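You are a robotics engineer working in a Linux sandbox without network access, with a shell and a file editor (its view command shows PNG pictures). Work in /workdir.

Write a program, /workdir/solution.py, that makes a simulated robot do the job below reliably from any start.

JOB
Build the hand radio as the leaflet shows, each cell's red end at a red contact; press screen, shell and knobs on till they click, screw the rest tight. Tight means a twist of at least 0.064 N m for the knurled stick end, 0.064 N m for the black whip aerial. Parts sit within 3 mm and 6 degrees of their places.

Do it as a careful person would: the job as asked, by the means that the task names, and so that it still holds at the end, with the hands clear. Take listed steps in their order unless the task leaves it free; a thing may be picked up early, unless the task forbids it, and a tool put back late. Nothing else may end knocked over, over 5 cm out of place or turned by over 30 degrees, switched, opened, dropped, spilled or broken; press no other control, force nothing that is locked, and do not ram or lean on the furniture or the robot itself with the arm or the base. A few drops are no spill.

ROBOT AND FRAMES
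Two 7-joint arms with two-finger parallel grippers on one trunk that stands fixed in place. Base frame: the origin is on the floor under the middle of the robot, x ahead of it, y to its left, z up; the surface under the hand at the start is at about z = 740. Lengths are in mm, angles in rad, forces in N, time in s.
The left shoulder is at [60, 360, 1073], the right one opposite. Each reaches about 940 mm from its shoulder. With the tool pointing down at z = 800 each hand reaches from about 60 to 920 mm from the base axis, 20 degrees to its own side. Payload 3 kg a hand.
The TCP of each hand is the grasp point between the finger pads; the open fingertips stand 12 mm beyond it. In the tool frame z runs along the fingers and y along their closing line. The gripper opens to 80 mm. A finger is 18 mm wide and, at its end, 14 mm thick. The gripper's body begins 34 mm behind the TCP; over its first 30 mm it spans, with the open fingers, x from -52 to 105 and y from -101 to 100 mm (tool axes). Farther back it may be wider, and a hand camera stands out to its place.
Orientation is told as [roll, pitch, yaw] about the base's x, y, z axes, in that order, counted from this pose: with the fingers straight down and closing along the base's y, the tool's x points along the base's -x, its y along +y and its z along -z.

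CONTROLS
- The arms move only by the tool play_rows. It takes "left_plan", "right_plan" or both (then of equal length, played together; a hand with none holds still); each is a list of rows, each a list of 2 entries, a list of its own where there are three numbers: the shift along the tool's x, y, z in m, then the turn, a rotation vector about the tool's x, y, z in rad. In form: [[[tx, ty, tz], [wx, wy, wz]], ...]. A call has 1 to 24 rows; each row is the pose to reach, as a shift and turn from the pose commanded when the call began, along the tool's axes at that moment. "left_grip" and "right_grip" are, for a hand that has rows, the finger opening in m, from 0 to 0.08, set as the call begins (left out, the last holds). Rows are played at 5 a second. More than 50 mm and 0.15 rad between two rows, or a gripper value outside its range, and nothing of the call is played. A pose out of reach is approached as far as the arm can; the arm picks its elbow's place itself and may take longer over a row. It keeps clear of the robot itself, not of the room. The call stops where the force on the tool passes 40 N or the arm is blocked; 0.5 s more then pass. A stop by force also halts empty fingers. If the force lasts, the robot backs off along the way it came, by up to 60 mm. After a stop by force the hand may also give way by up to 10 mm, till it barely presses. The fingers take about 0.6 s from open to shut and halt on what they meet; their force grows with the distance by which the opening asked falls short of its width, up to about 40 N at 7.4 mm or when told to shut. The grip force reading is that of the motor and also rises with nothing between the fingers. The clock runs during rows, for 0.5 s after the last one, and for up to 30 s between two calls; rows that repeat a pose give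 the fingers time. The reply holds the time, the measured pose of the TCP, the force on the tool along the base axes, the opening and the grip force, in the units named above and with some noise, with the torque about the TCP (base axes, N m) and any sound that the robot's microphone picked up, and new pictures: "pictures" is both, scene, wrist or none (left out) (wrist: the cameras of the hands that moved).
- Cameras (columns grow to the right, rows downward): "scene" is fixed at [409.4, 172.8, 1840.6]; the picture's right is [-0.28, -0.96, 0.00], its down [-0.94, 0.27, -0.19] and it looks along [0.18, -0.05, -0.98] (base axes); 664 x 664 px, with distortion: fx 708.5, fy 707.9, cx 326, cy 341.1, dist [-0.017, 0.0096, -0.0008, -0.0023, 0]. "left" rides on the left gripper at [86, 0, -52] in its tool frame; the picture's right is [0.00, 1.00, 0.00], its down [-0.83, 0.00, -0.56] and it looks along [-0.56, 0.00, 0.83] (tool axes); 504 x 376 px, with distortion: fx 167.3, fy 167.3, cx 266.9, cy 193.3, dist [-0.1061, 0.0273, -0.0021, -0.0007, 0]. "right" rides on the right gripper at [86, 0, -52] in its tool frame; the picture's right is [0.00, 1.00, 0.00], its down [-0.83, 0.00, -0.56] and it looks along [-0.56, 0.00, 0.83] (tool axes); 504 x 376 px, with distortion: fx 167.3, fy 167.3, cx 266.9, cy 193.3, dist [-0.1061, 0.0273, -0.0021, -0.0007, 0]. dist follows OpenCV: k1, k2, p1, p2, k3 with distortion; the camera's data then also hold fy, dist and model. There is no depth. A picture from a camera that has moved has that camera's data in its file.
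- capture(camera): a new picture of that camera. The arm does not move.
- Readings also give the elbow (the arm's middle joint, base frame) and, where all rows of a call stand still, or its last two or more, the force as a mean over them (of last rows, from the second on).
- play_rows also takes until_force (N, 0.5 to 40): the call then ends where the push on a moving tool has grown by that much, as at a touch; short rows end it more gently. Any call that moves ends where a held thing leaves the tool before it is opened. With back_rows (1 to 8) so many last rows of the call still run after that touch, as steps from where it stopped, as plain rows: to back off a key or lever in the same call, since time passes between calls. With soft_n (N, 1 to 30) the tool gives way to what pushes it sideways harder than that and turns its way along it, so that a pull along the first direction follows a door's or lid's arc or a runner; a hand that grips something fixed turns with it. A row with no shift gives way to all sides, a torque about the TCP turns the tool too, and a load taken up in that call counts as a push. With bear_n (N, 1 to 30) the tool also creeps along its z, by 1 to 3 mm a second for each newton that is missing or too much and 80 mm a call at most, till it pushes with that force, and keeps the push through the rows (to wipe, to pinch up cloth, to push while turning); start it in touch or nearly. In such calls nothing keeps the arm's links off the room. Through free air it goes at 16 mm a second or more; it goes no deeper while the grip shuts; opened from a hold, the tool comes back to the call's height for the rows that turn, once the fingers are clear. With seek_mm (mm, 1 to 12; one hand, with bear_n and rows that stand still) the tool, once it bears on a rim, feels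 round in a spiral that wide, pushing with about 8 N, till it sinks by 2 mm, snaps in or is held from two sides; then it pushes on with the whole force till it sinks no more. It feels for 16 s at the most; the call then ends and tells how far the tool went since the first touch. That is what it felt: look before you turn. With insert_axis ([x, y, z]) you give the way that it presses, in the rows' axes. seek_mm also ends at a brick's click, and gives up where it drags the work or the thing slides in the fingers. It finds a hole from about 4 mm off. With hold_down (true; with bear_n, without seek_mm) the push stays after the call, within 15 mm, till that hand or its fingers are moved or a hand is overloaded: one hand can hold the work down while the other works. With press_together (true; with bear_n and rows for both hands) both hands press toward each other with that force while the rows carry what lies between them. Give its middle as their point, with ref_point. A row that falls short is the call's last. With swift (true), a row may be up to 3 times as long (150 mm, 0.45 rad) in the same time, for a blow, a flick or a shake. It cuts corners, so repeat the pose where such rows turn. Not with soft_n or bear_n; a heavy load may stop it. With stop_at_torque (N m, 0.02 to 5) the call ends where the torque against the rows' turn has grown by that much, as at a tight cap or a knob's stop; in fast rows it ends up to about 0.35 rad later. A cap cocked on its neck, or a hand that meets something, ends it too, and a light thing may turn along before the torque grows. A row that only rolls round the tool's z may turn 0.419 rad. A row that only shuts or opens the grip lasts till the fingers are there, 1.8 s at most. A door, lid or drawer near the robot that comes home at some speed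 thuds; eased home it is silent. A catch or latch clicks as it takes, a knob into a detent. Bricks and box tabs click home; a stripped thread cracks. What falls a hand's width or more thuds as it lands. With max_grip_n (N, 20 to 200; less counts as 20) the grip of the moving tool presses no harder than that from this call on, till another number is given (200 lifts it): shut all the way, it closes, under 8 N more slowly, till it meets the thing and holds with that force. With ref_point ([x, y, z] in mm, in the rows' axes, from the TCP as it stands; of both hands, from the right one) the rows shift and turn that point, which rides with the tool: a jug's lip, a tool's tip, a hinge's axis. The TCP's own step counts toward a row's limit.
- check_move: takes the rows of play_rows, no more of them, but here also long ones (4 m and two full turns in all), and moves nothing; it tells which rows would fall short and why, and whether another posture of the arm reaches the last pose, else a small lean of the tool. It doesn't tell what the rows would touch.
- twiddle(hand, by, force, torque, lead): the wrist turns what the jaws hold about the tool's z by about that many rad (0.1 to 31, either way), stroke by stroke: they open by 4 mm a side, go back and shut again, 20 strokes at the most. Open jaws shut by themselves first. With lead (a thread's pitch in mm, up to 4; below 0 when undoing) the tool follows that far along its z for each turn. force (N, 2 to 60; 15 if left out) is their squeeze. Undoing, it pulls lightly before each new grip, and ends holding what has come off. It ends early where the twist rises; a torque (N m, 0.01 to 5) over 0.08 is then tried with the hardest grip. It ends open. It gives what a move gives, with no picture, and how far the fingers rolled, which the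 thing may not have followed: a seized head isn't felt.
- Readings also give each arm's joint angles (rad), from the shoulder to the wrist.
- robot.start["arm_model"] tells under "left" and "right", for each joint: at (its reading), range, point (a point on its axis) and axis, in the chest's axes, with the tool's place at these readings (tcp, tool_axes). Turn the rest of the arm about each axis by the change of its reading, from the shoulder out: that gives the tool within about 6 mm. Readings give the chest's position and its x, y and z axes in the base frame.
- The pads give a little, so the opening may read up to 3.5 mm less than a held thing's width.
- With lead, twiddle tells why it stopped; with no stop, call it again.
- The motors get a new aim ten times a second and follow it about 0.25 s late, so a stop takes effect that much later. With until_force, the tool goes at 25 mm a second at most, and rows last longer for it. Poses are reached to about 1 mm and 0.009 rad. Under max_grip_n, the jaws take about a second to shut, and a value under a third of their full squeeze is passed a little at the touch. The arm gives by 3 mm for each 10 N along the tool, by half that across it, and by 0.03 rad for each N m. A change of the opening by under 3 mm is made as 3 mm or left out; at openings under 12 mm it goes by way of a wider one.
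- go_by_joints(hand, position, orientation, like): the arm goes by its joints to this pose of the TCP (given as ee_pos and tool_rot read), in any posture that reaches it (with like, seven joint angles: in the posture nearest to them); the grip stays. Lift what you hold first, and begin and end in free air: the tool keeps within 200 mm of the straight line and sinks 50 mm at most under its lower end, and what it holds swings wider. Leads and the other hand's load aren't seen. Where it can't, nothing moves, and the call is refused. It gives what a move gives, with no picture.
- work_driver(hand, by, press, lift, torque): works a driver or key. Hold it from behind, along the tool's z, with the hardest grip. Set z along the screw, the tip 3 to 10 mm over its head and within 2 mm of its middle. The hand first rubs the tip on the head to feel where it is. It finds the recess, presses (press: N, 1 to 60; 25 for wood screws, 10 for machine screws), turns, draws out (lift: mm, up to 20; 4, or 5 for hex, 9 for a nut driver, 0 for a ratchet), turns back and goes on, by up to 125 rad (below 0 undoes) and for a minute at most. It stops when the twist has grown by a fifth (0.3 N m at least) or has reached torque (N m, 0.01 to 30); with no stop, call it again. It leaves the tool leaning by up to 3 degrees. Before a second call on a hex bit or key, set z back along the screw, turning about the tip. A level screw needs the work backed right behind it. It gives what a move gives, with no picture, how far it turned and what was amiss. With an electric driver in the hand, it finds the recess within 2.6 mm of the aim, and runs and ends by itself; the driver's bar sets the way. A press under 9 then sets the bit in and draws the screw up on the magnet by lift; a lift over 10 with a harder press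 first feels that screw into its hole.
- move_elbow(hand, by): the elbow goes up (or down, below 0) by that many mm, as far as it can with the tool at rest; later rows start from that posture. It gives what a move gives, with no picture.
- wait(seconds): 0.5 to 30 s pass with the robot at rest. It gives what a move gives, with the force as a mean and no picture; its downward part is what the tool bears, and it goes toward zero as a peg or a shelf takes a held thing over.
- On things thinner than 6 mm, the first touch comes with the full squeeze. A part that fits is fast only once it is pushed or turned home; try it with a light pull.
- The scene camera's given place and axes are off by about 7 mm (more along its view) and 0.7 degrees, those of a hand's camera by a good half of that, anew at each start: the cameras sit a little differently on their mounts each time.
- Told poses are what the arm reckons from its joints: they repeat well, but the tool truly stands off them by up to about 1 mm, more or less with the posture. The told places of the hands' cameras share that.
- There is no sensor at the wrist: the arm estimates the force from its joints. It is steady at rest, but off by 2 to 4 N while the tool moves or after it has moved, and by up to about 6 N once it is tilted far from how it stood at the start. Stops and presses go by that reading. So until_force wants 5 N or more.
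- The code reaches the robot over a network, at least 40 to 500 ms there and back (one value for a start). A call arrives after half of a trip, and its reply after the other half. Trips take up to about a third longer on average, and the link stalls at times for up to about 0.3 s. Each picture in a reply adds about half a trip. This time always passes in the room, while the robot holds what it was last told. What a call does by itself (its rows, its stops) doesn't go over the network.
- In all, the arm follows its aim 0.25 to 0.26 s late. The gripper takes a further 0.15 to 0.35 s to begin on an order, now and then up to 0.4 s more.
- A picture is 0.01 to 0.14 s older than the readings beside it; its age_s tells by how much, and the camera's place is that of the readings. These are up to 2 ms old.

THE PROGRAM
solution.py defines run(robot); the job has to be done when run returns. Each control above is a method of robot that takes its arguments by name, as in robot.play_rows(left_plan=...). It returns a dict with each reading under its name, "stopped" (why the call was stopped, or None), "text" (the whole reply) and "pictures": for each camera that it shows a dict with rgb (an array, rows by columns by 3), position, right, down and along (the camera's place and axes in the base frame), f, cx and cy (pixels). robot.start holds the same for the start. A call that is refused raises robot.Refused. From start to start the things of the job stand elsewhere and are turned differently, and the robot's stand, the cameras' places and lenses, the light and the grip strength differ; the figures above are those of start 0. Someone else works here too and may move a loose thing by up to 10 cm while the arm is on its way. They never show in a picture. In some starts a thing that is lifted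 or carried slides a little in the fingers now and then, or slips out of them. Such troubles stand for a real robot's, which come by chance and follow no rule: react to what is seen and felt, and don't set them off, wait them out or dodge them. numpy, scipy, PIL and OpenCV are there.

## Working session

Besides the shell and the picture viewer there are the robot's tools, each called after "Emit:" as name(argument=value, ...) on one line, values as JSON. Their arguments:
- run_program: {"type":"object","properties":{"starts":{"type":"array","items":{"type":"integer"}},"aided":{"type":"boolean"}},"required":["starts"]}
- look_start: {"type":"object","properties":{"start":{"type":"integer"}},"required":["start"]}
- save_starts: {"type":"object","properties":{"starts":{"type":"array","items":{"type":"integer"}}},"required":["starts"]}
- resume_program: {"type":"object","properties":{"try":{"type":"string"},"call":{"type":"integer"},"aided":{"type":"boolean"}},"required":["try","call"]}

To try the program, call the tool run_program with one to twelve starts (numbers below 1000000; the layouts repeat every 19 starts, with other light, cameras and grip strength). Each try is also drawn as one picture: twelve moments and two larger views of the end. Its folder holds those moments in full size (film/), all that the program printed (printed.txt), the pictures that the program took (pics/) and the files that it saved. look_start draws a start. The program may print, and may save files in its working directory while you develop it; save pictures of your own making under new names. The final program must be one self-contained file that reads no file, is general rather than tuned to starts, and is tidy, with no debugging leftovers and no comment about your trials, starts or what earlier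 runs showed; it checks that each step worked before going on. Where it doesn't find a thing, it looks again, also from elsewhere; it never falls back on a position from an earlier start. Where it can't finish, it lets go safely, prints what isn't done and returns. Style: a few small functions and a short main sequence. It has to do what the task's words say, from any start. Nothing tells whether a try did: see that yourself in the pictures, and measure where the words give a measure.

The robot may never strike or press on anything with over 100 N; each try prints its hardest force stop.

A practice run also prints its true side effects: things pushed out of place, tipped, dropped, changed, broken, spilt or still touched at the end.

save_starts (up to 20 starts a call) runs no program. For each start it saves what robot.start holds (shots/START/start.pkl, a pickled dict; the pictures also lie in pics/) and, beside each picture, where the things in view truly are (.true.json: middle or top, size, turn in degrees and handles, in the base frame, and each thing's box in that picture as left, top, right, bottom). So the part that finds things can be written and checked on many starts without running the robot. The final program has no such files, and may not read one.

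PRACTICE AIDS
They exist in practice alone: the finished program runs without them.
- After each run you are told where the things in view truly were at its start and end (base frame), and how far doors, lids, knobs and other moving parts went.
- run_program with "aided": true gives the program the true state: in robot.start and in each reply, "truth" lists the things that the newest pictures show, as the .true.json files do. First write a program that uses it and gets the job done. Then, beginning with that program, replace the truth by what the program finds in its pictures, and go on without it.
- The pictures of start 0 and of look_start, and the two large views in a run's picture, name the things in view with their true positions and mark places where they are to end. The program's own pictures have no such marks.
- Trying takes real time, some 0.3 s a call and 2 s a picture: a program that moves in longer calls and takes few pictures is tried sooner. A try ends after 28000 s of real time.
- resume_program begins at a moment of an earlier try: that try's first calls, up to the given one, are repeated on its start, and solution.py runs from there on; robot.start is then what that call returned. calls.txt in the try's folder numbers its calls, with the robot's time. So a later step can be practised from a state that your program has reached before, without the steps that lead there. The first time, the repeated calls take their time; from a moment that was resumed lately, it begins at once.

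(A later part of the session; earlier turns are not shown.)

View /workdir/v/a.png

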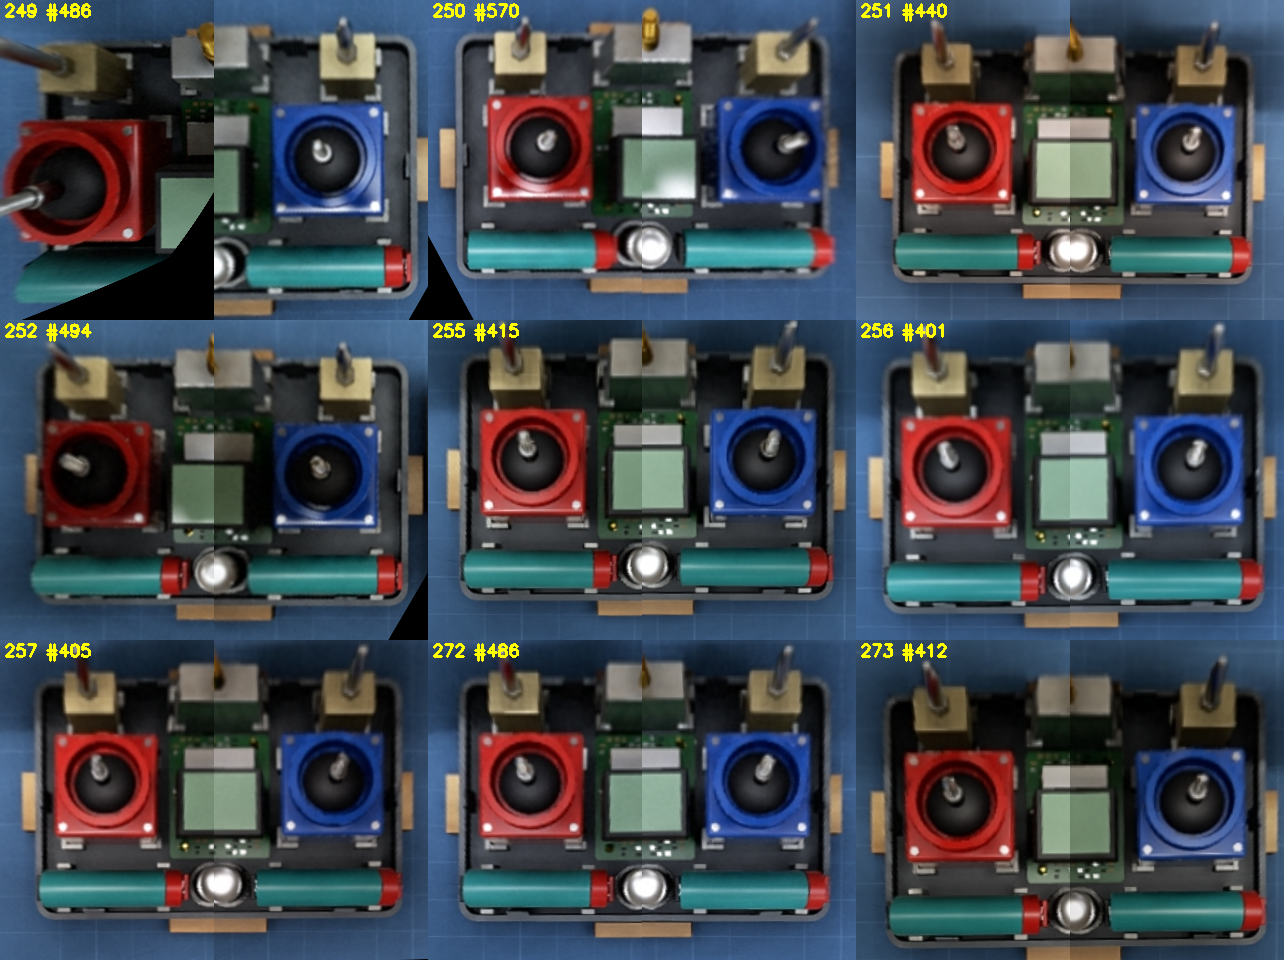

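View /workdir/v/b.png

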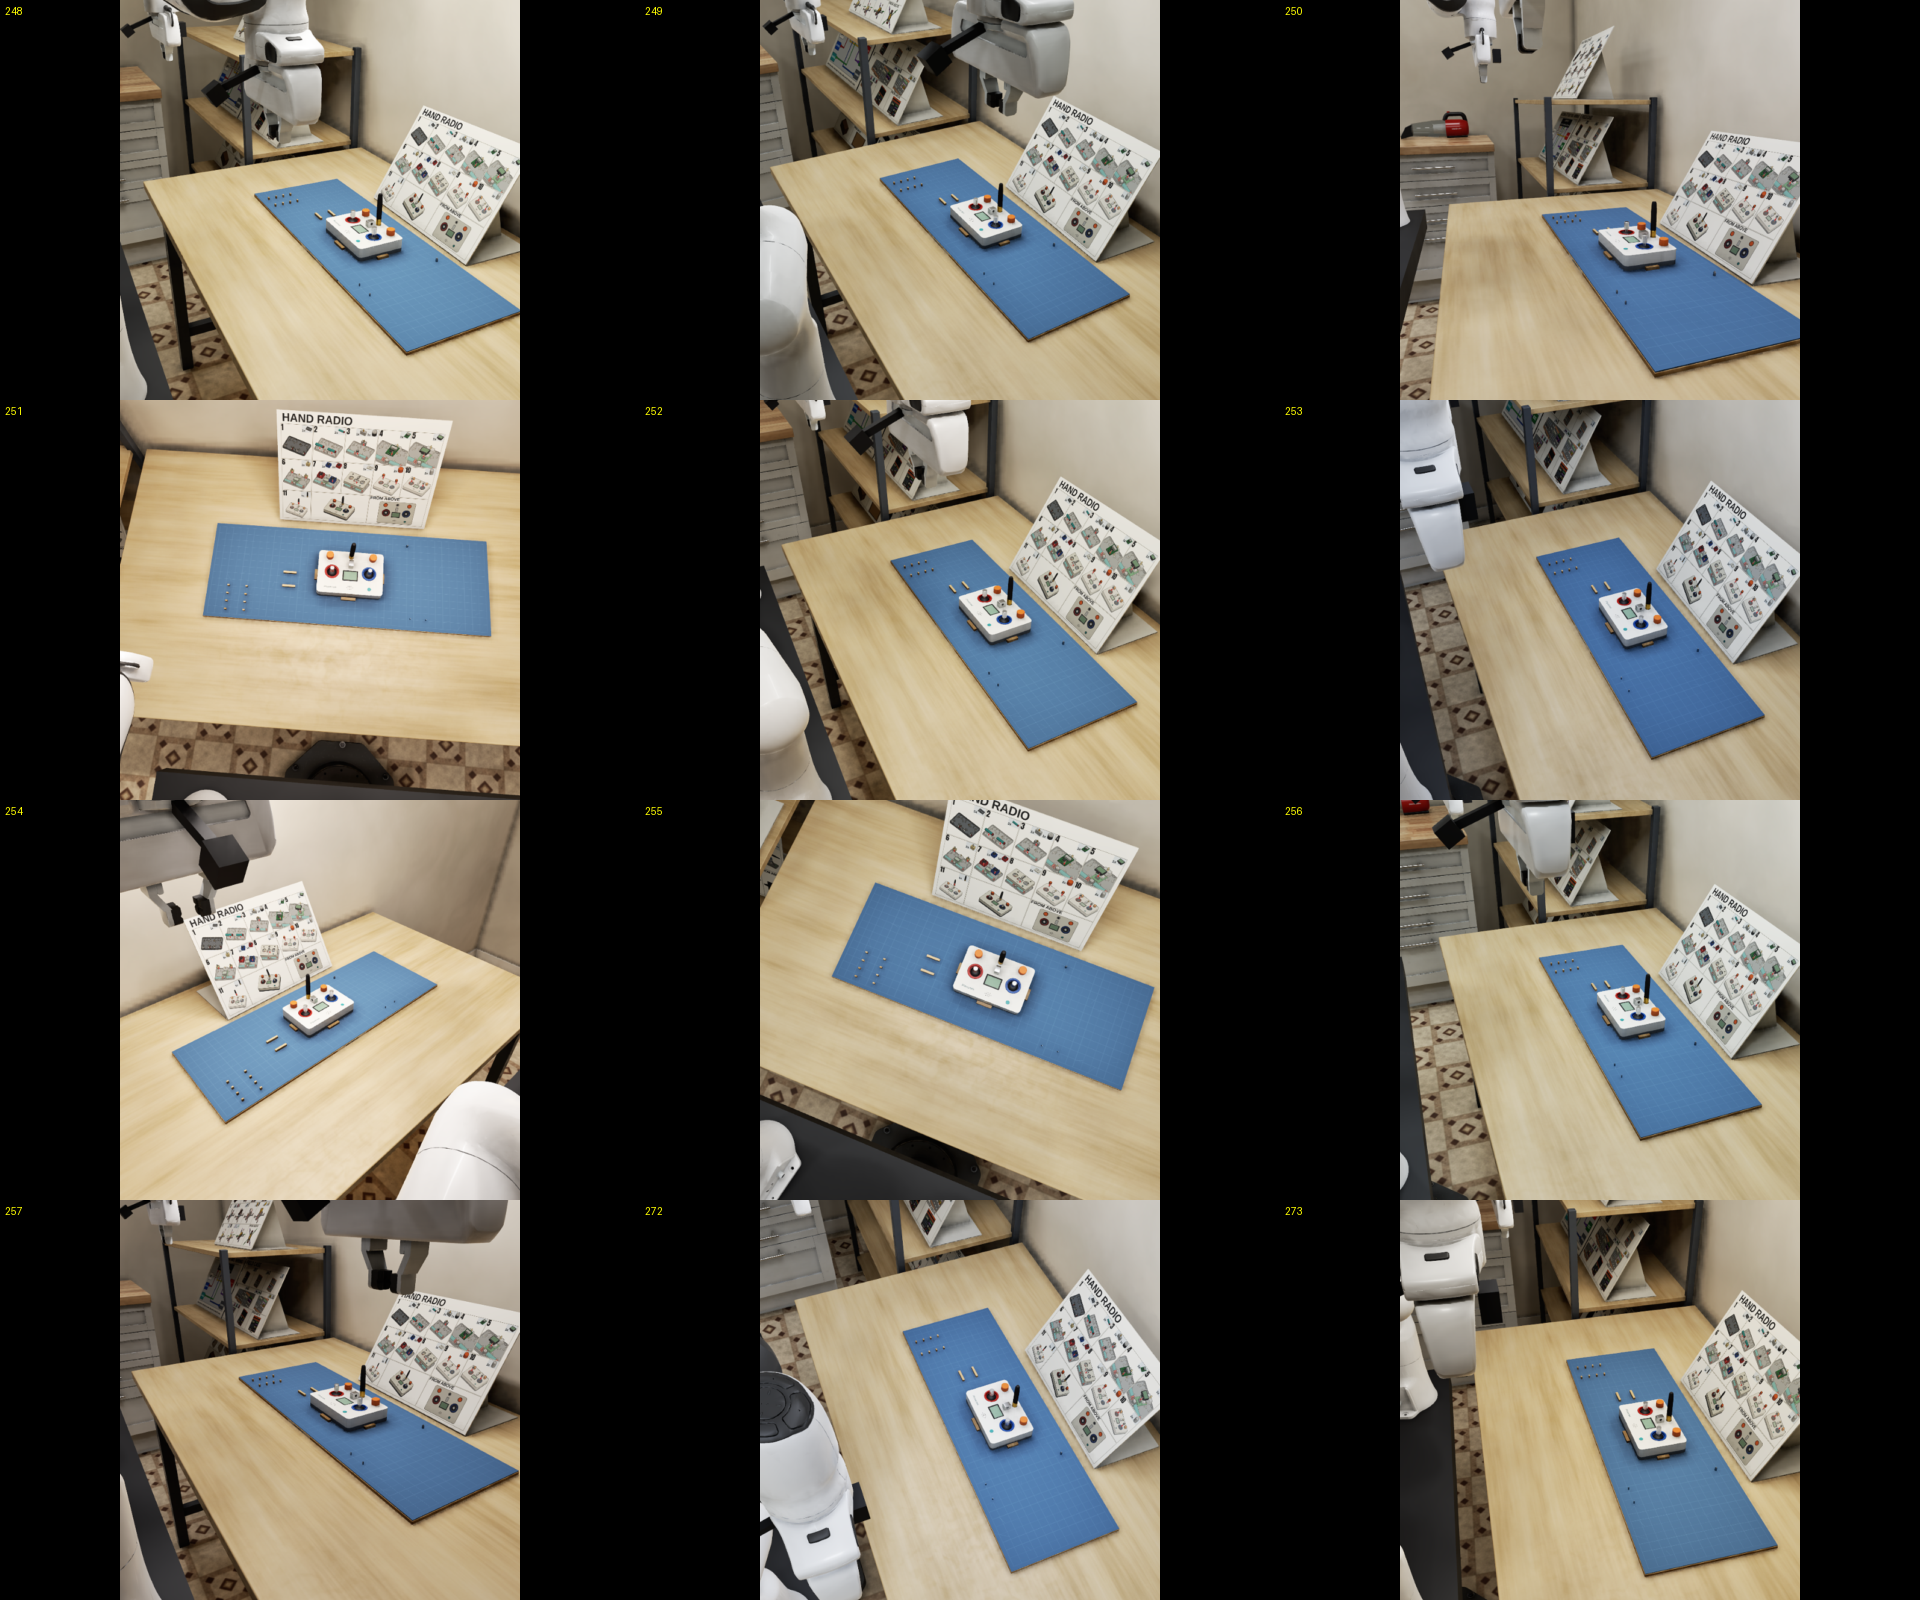

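```bash
cd /workdir; python - <<'E'
import glob, cv2, json, numpy as np
def num(f): return int(f.split('/')[-1].split('_')[0])
rows=[]
for d in ('029_start240','030_start248','030_start249','030_start253','030_start254'):
    F=[f for f in sorted(glob.glob(f'runs/{d}/pics/*.png'),key=num) if 'scene' not in f.split('/')[-1]]
    keep=[]
    for f in F:
        im=cv2.imread(f).astype(float); b,g,r=im.transpose(2,0,1)
        teal=((g>1.8*r+15)&(g>.85*b)&(g<1.25*b)).sum()
        if teal>1100: keep.append(f)
    print(d,[num(f) for f in keep[-8:]])
    row=[]
    for f in keep[-4:]:
        im=cv2.imread(f)[10:350,30:490].copy(); cv2.putText(im,d[-3:]+' '+f.split('/')[-1][:-4],(4,16),0,.55,(0,255,255),2); row.append(im)
    rows.append(np.hstack(row))
cv2.imwrite('v/a.png',np.vstack(rows))
E
```

```text
029_start240 [512, 514, 528, 536, 565, 567, 570, 572]
030_start248 [479, 489, 503, 511, 516, 518, 521, 523]
030_start249 [447, 455, 469, 477, 482, 484, 486, 488]
030_start253 [455, 478, 486, 533, 535, 538, 540, 544]
030_start254 [492, 519, 521, 526, 528, 530, 532, 536]
```

View /workdir/v/a.png

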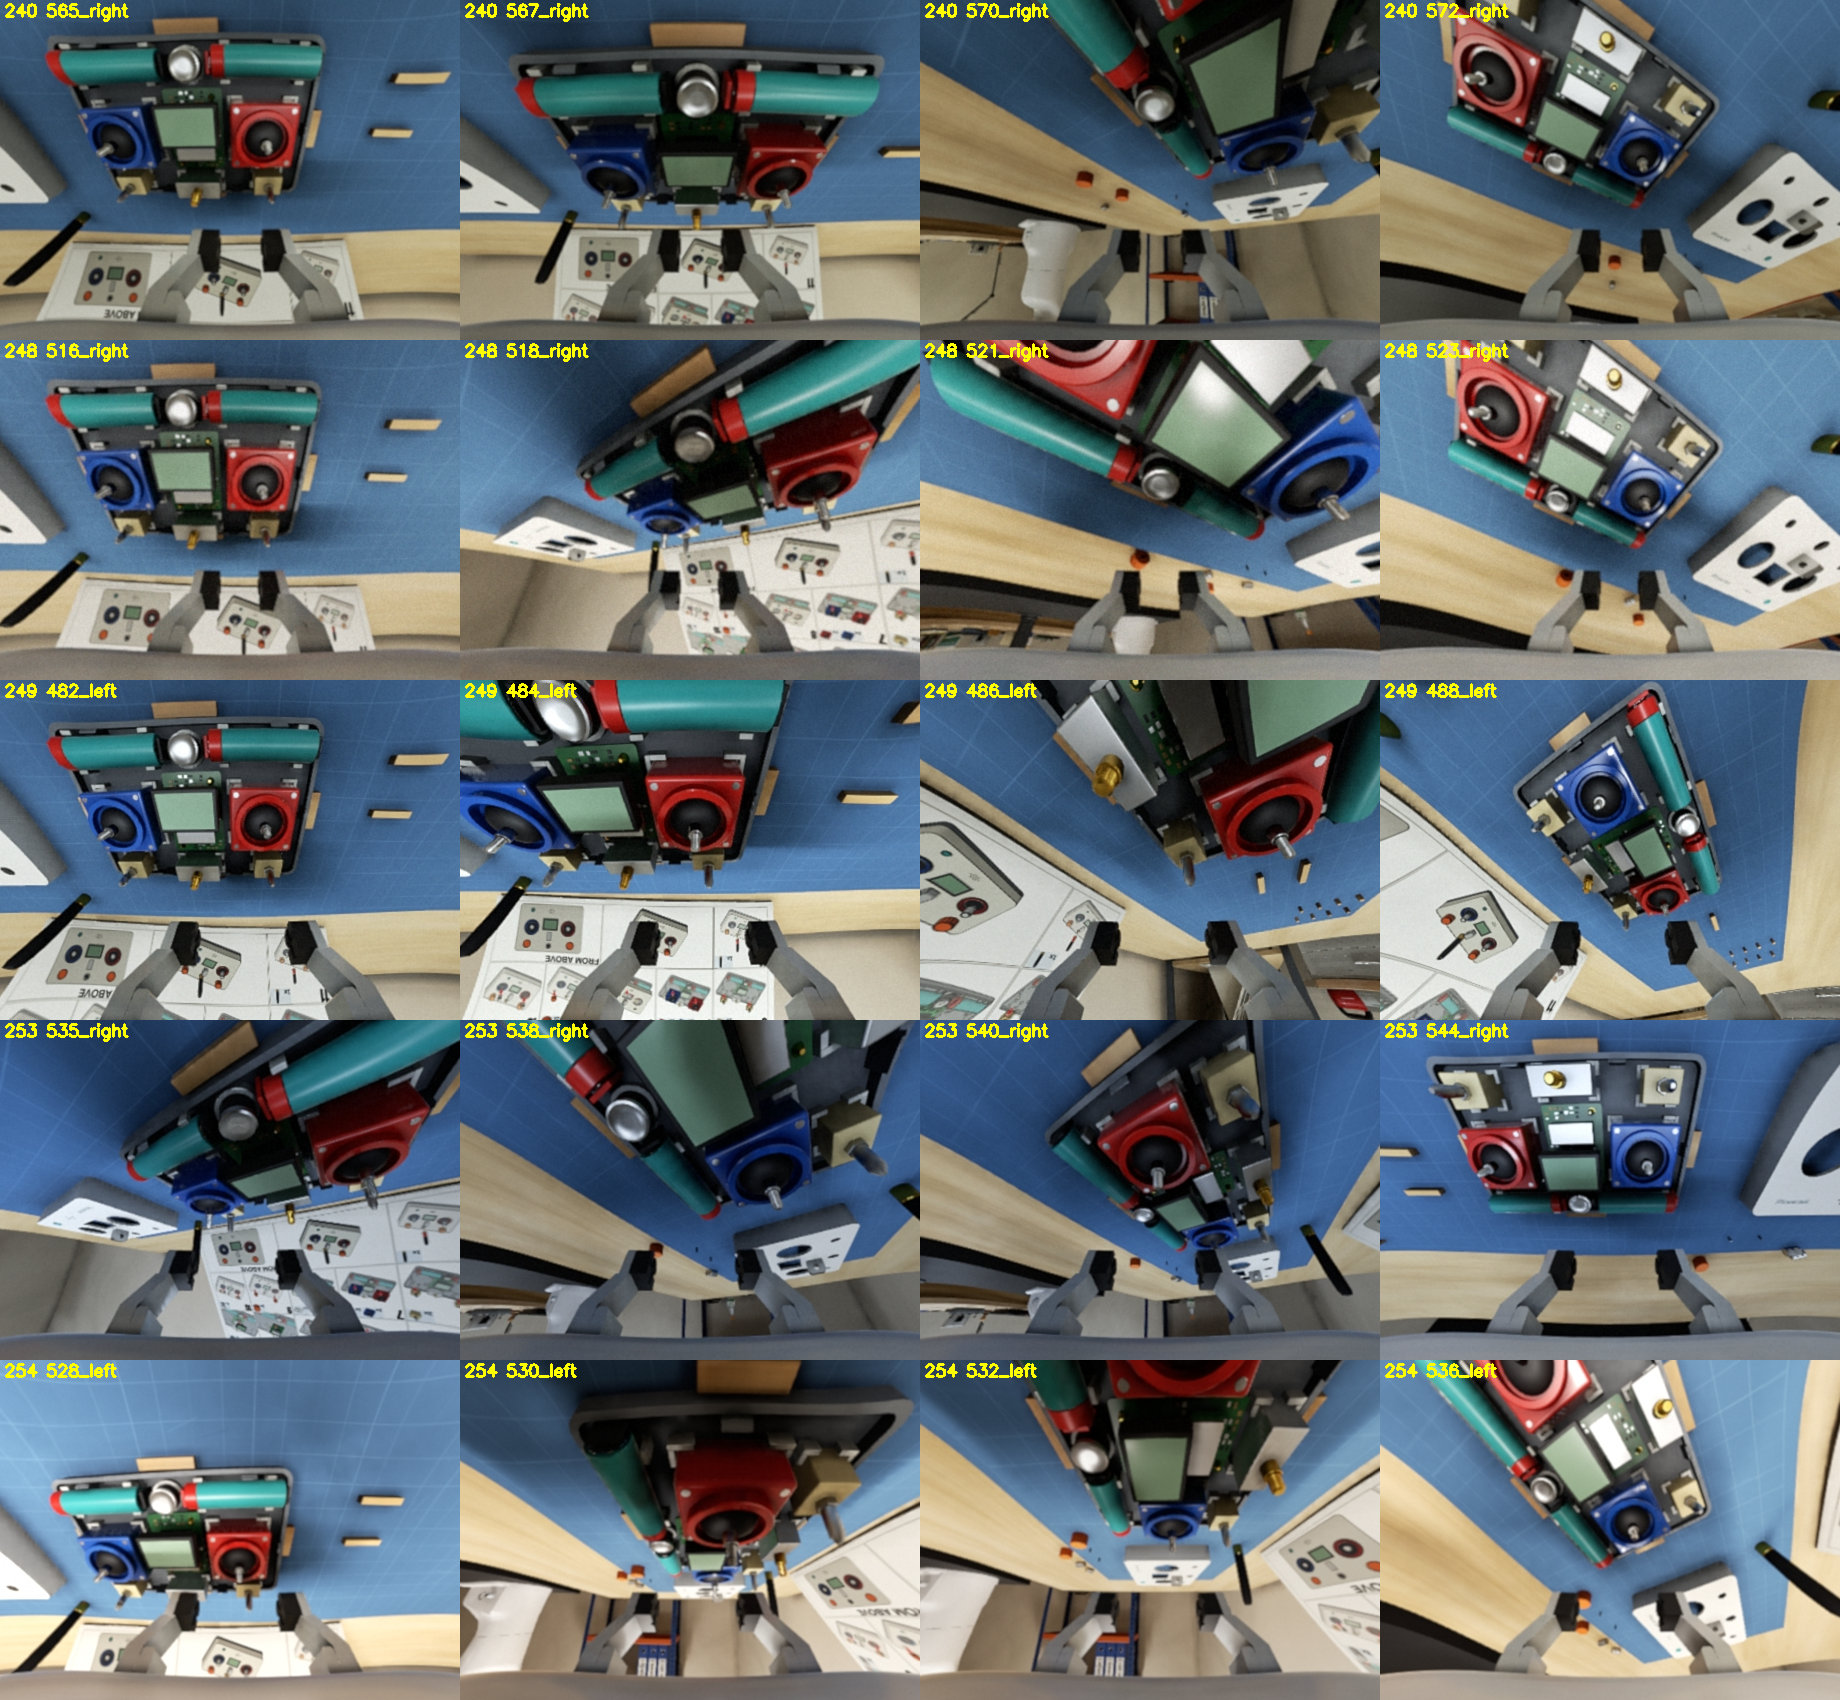

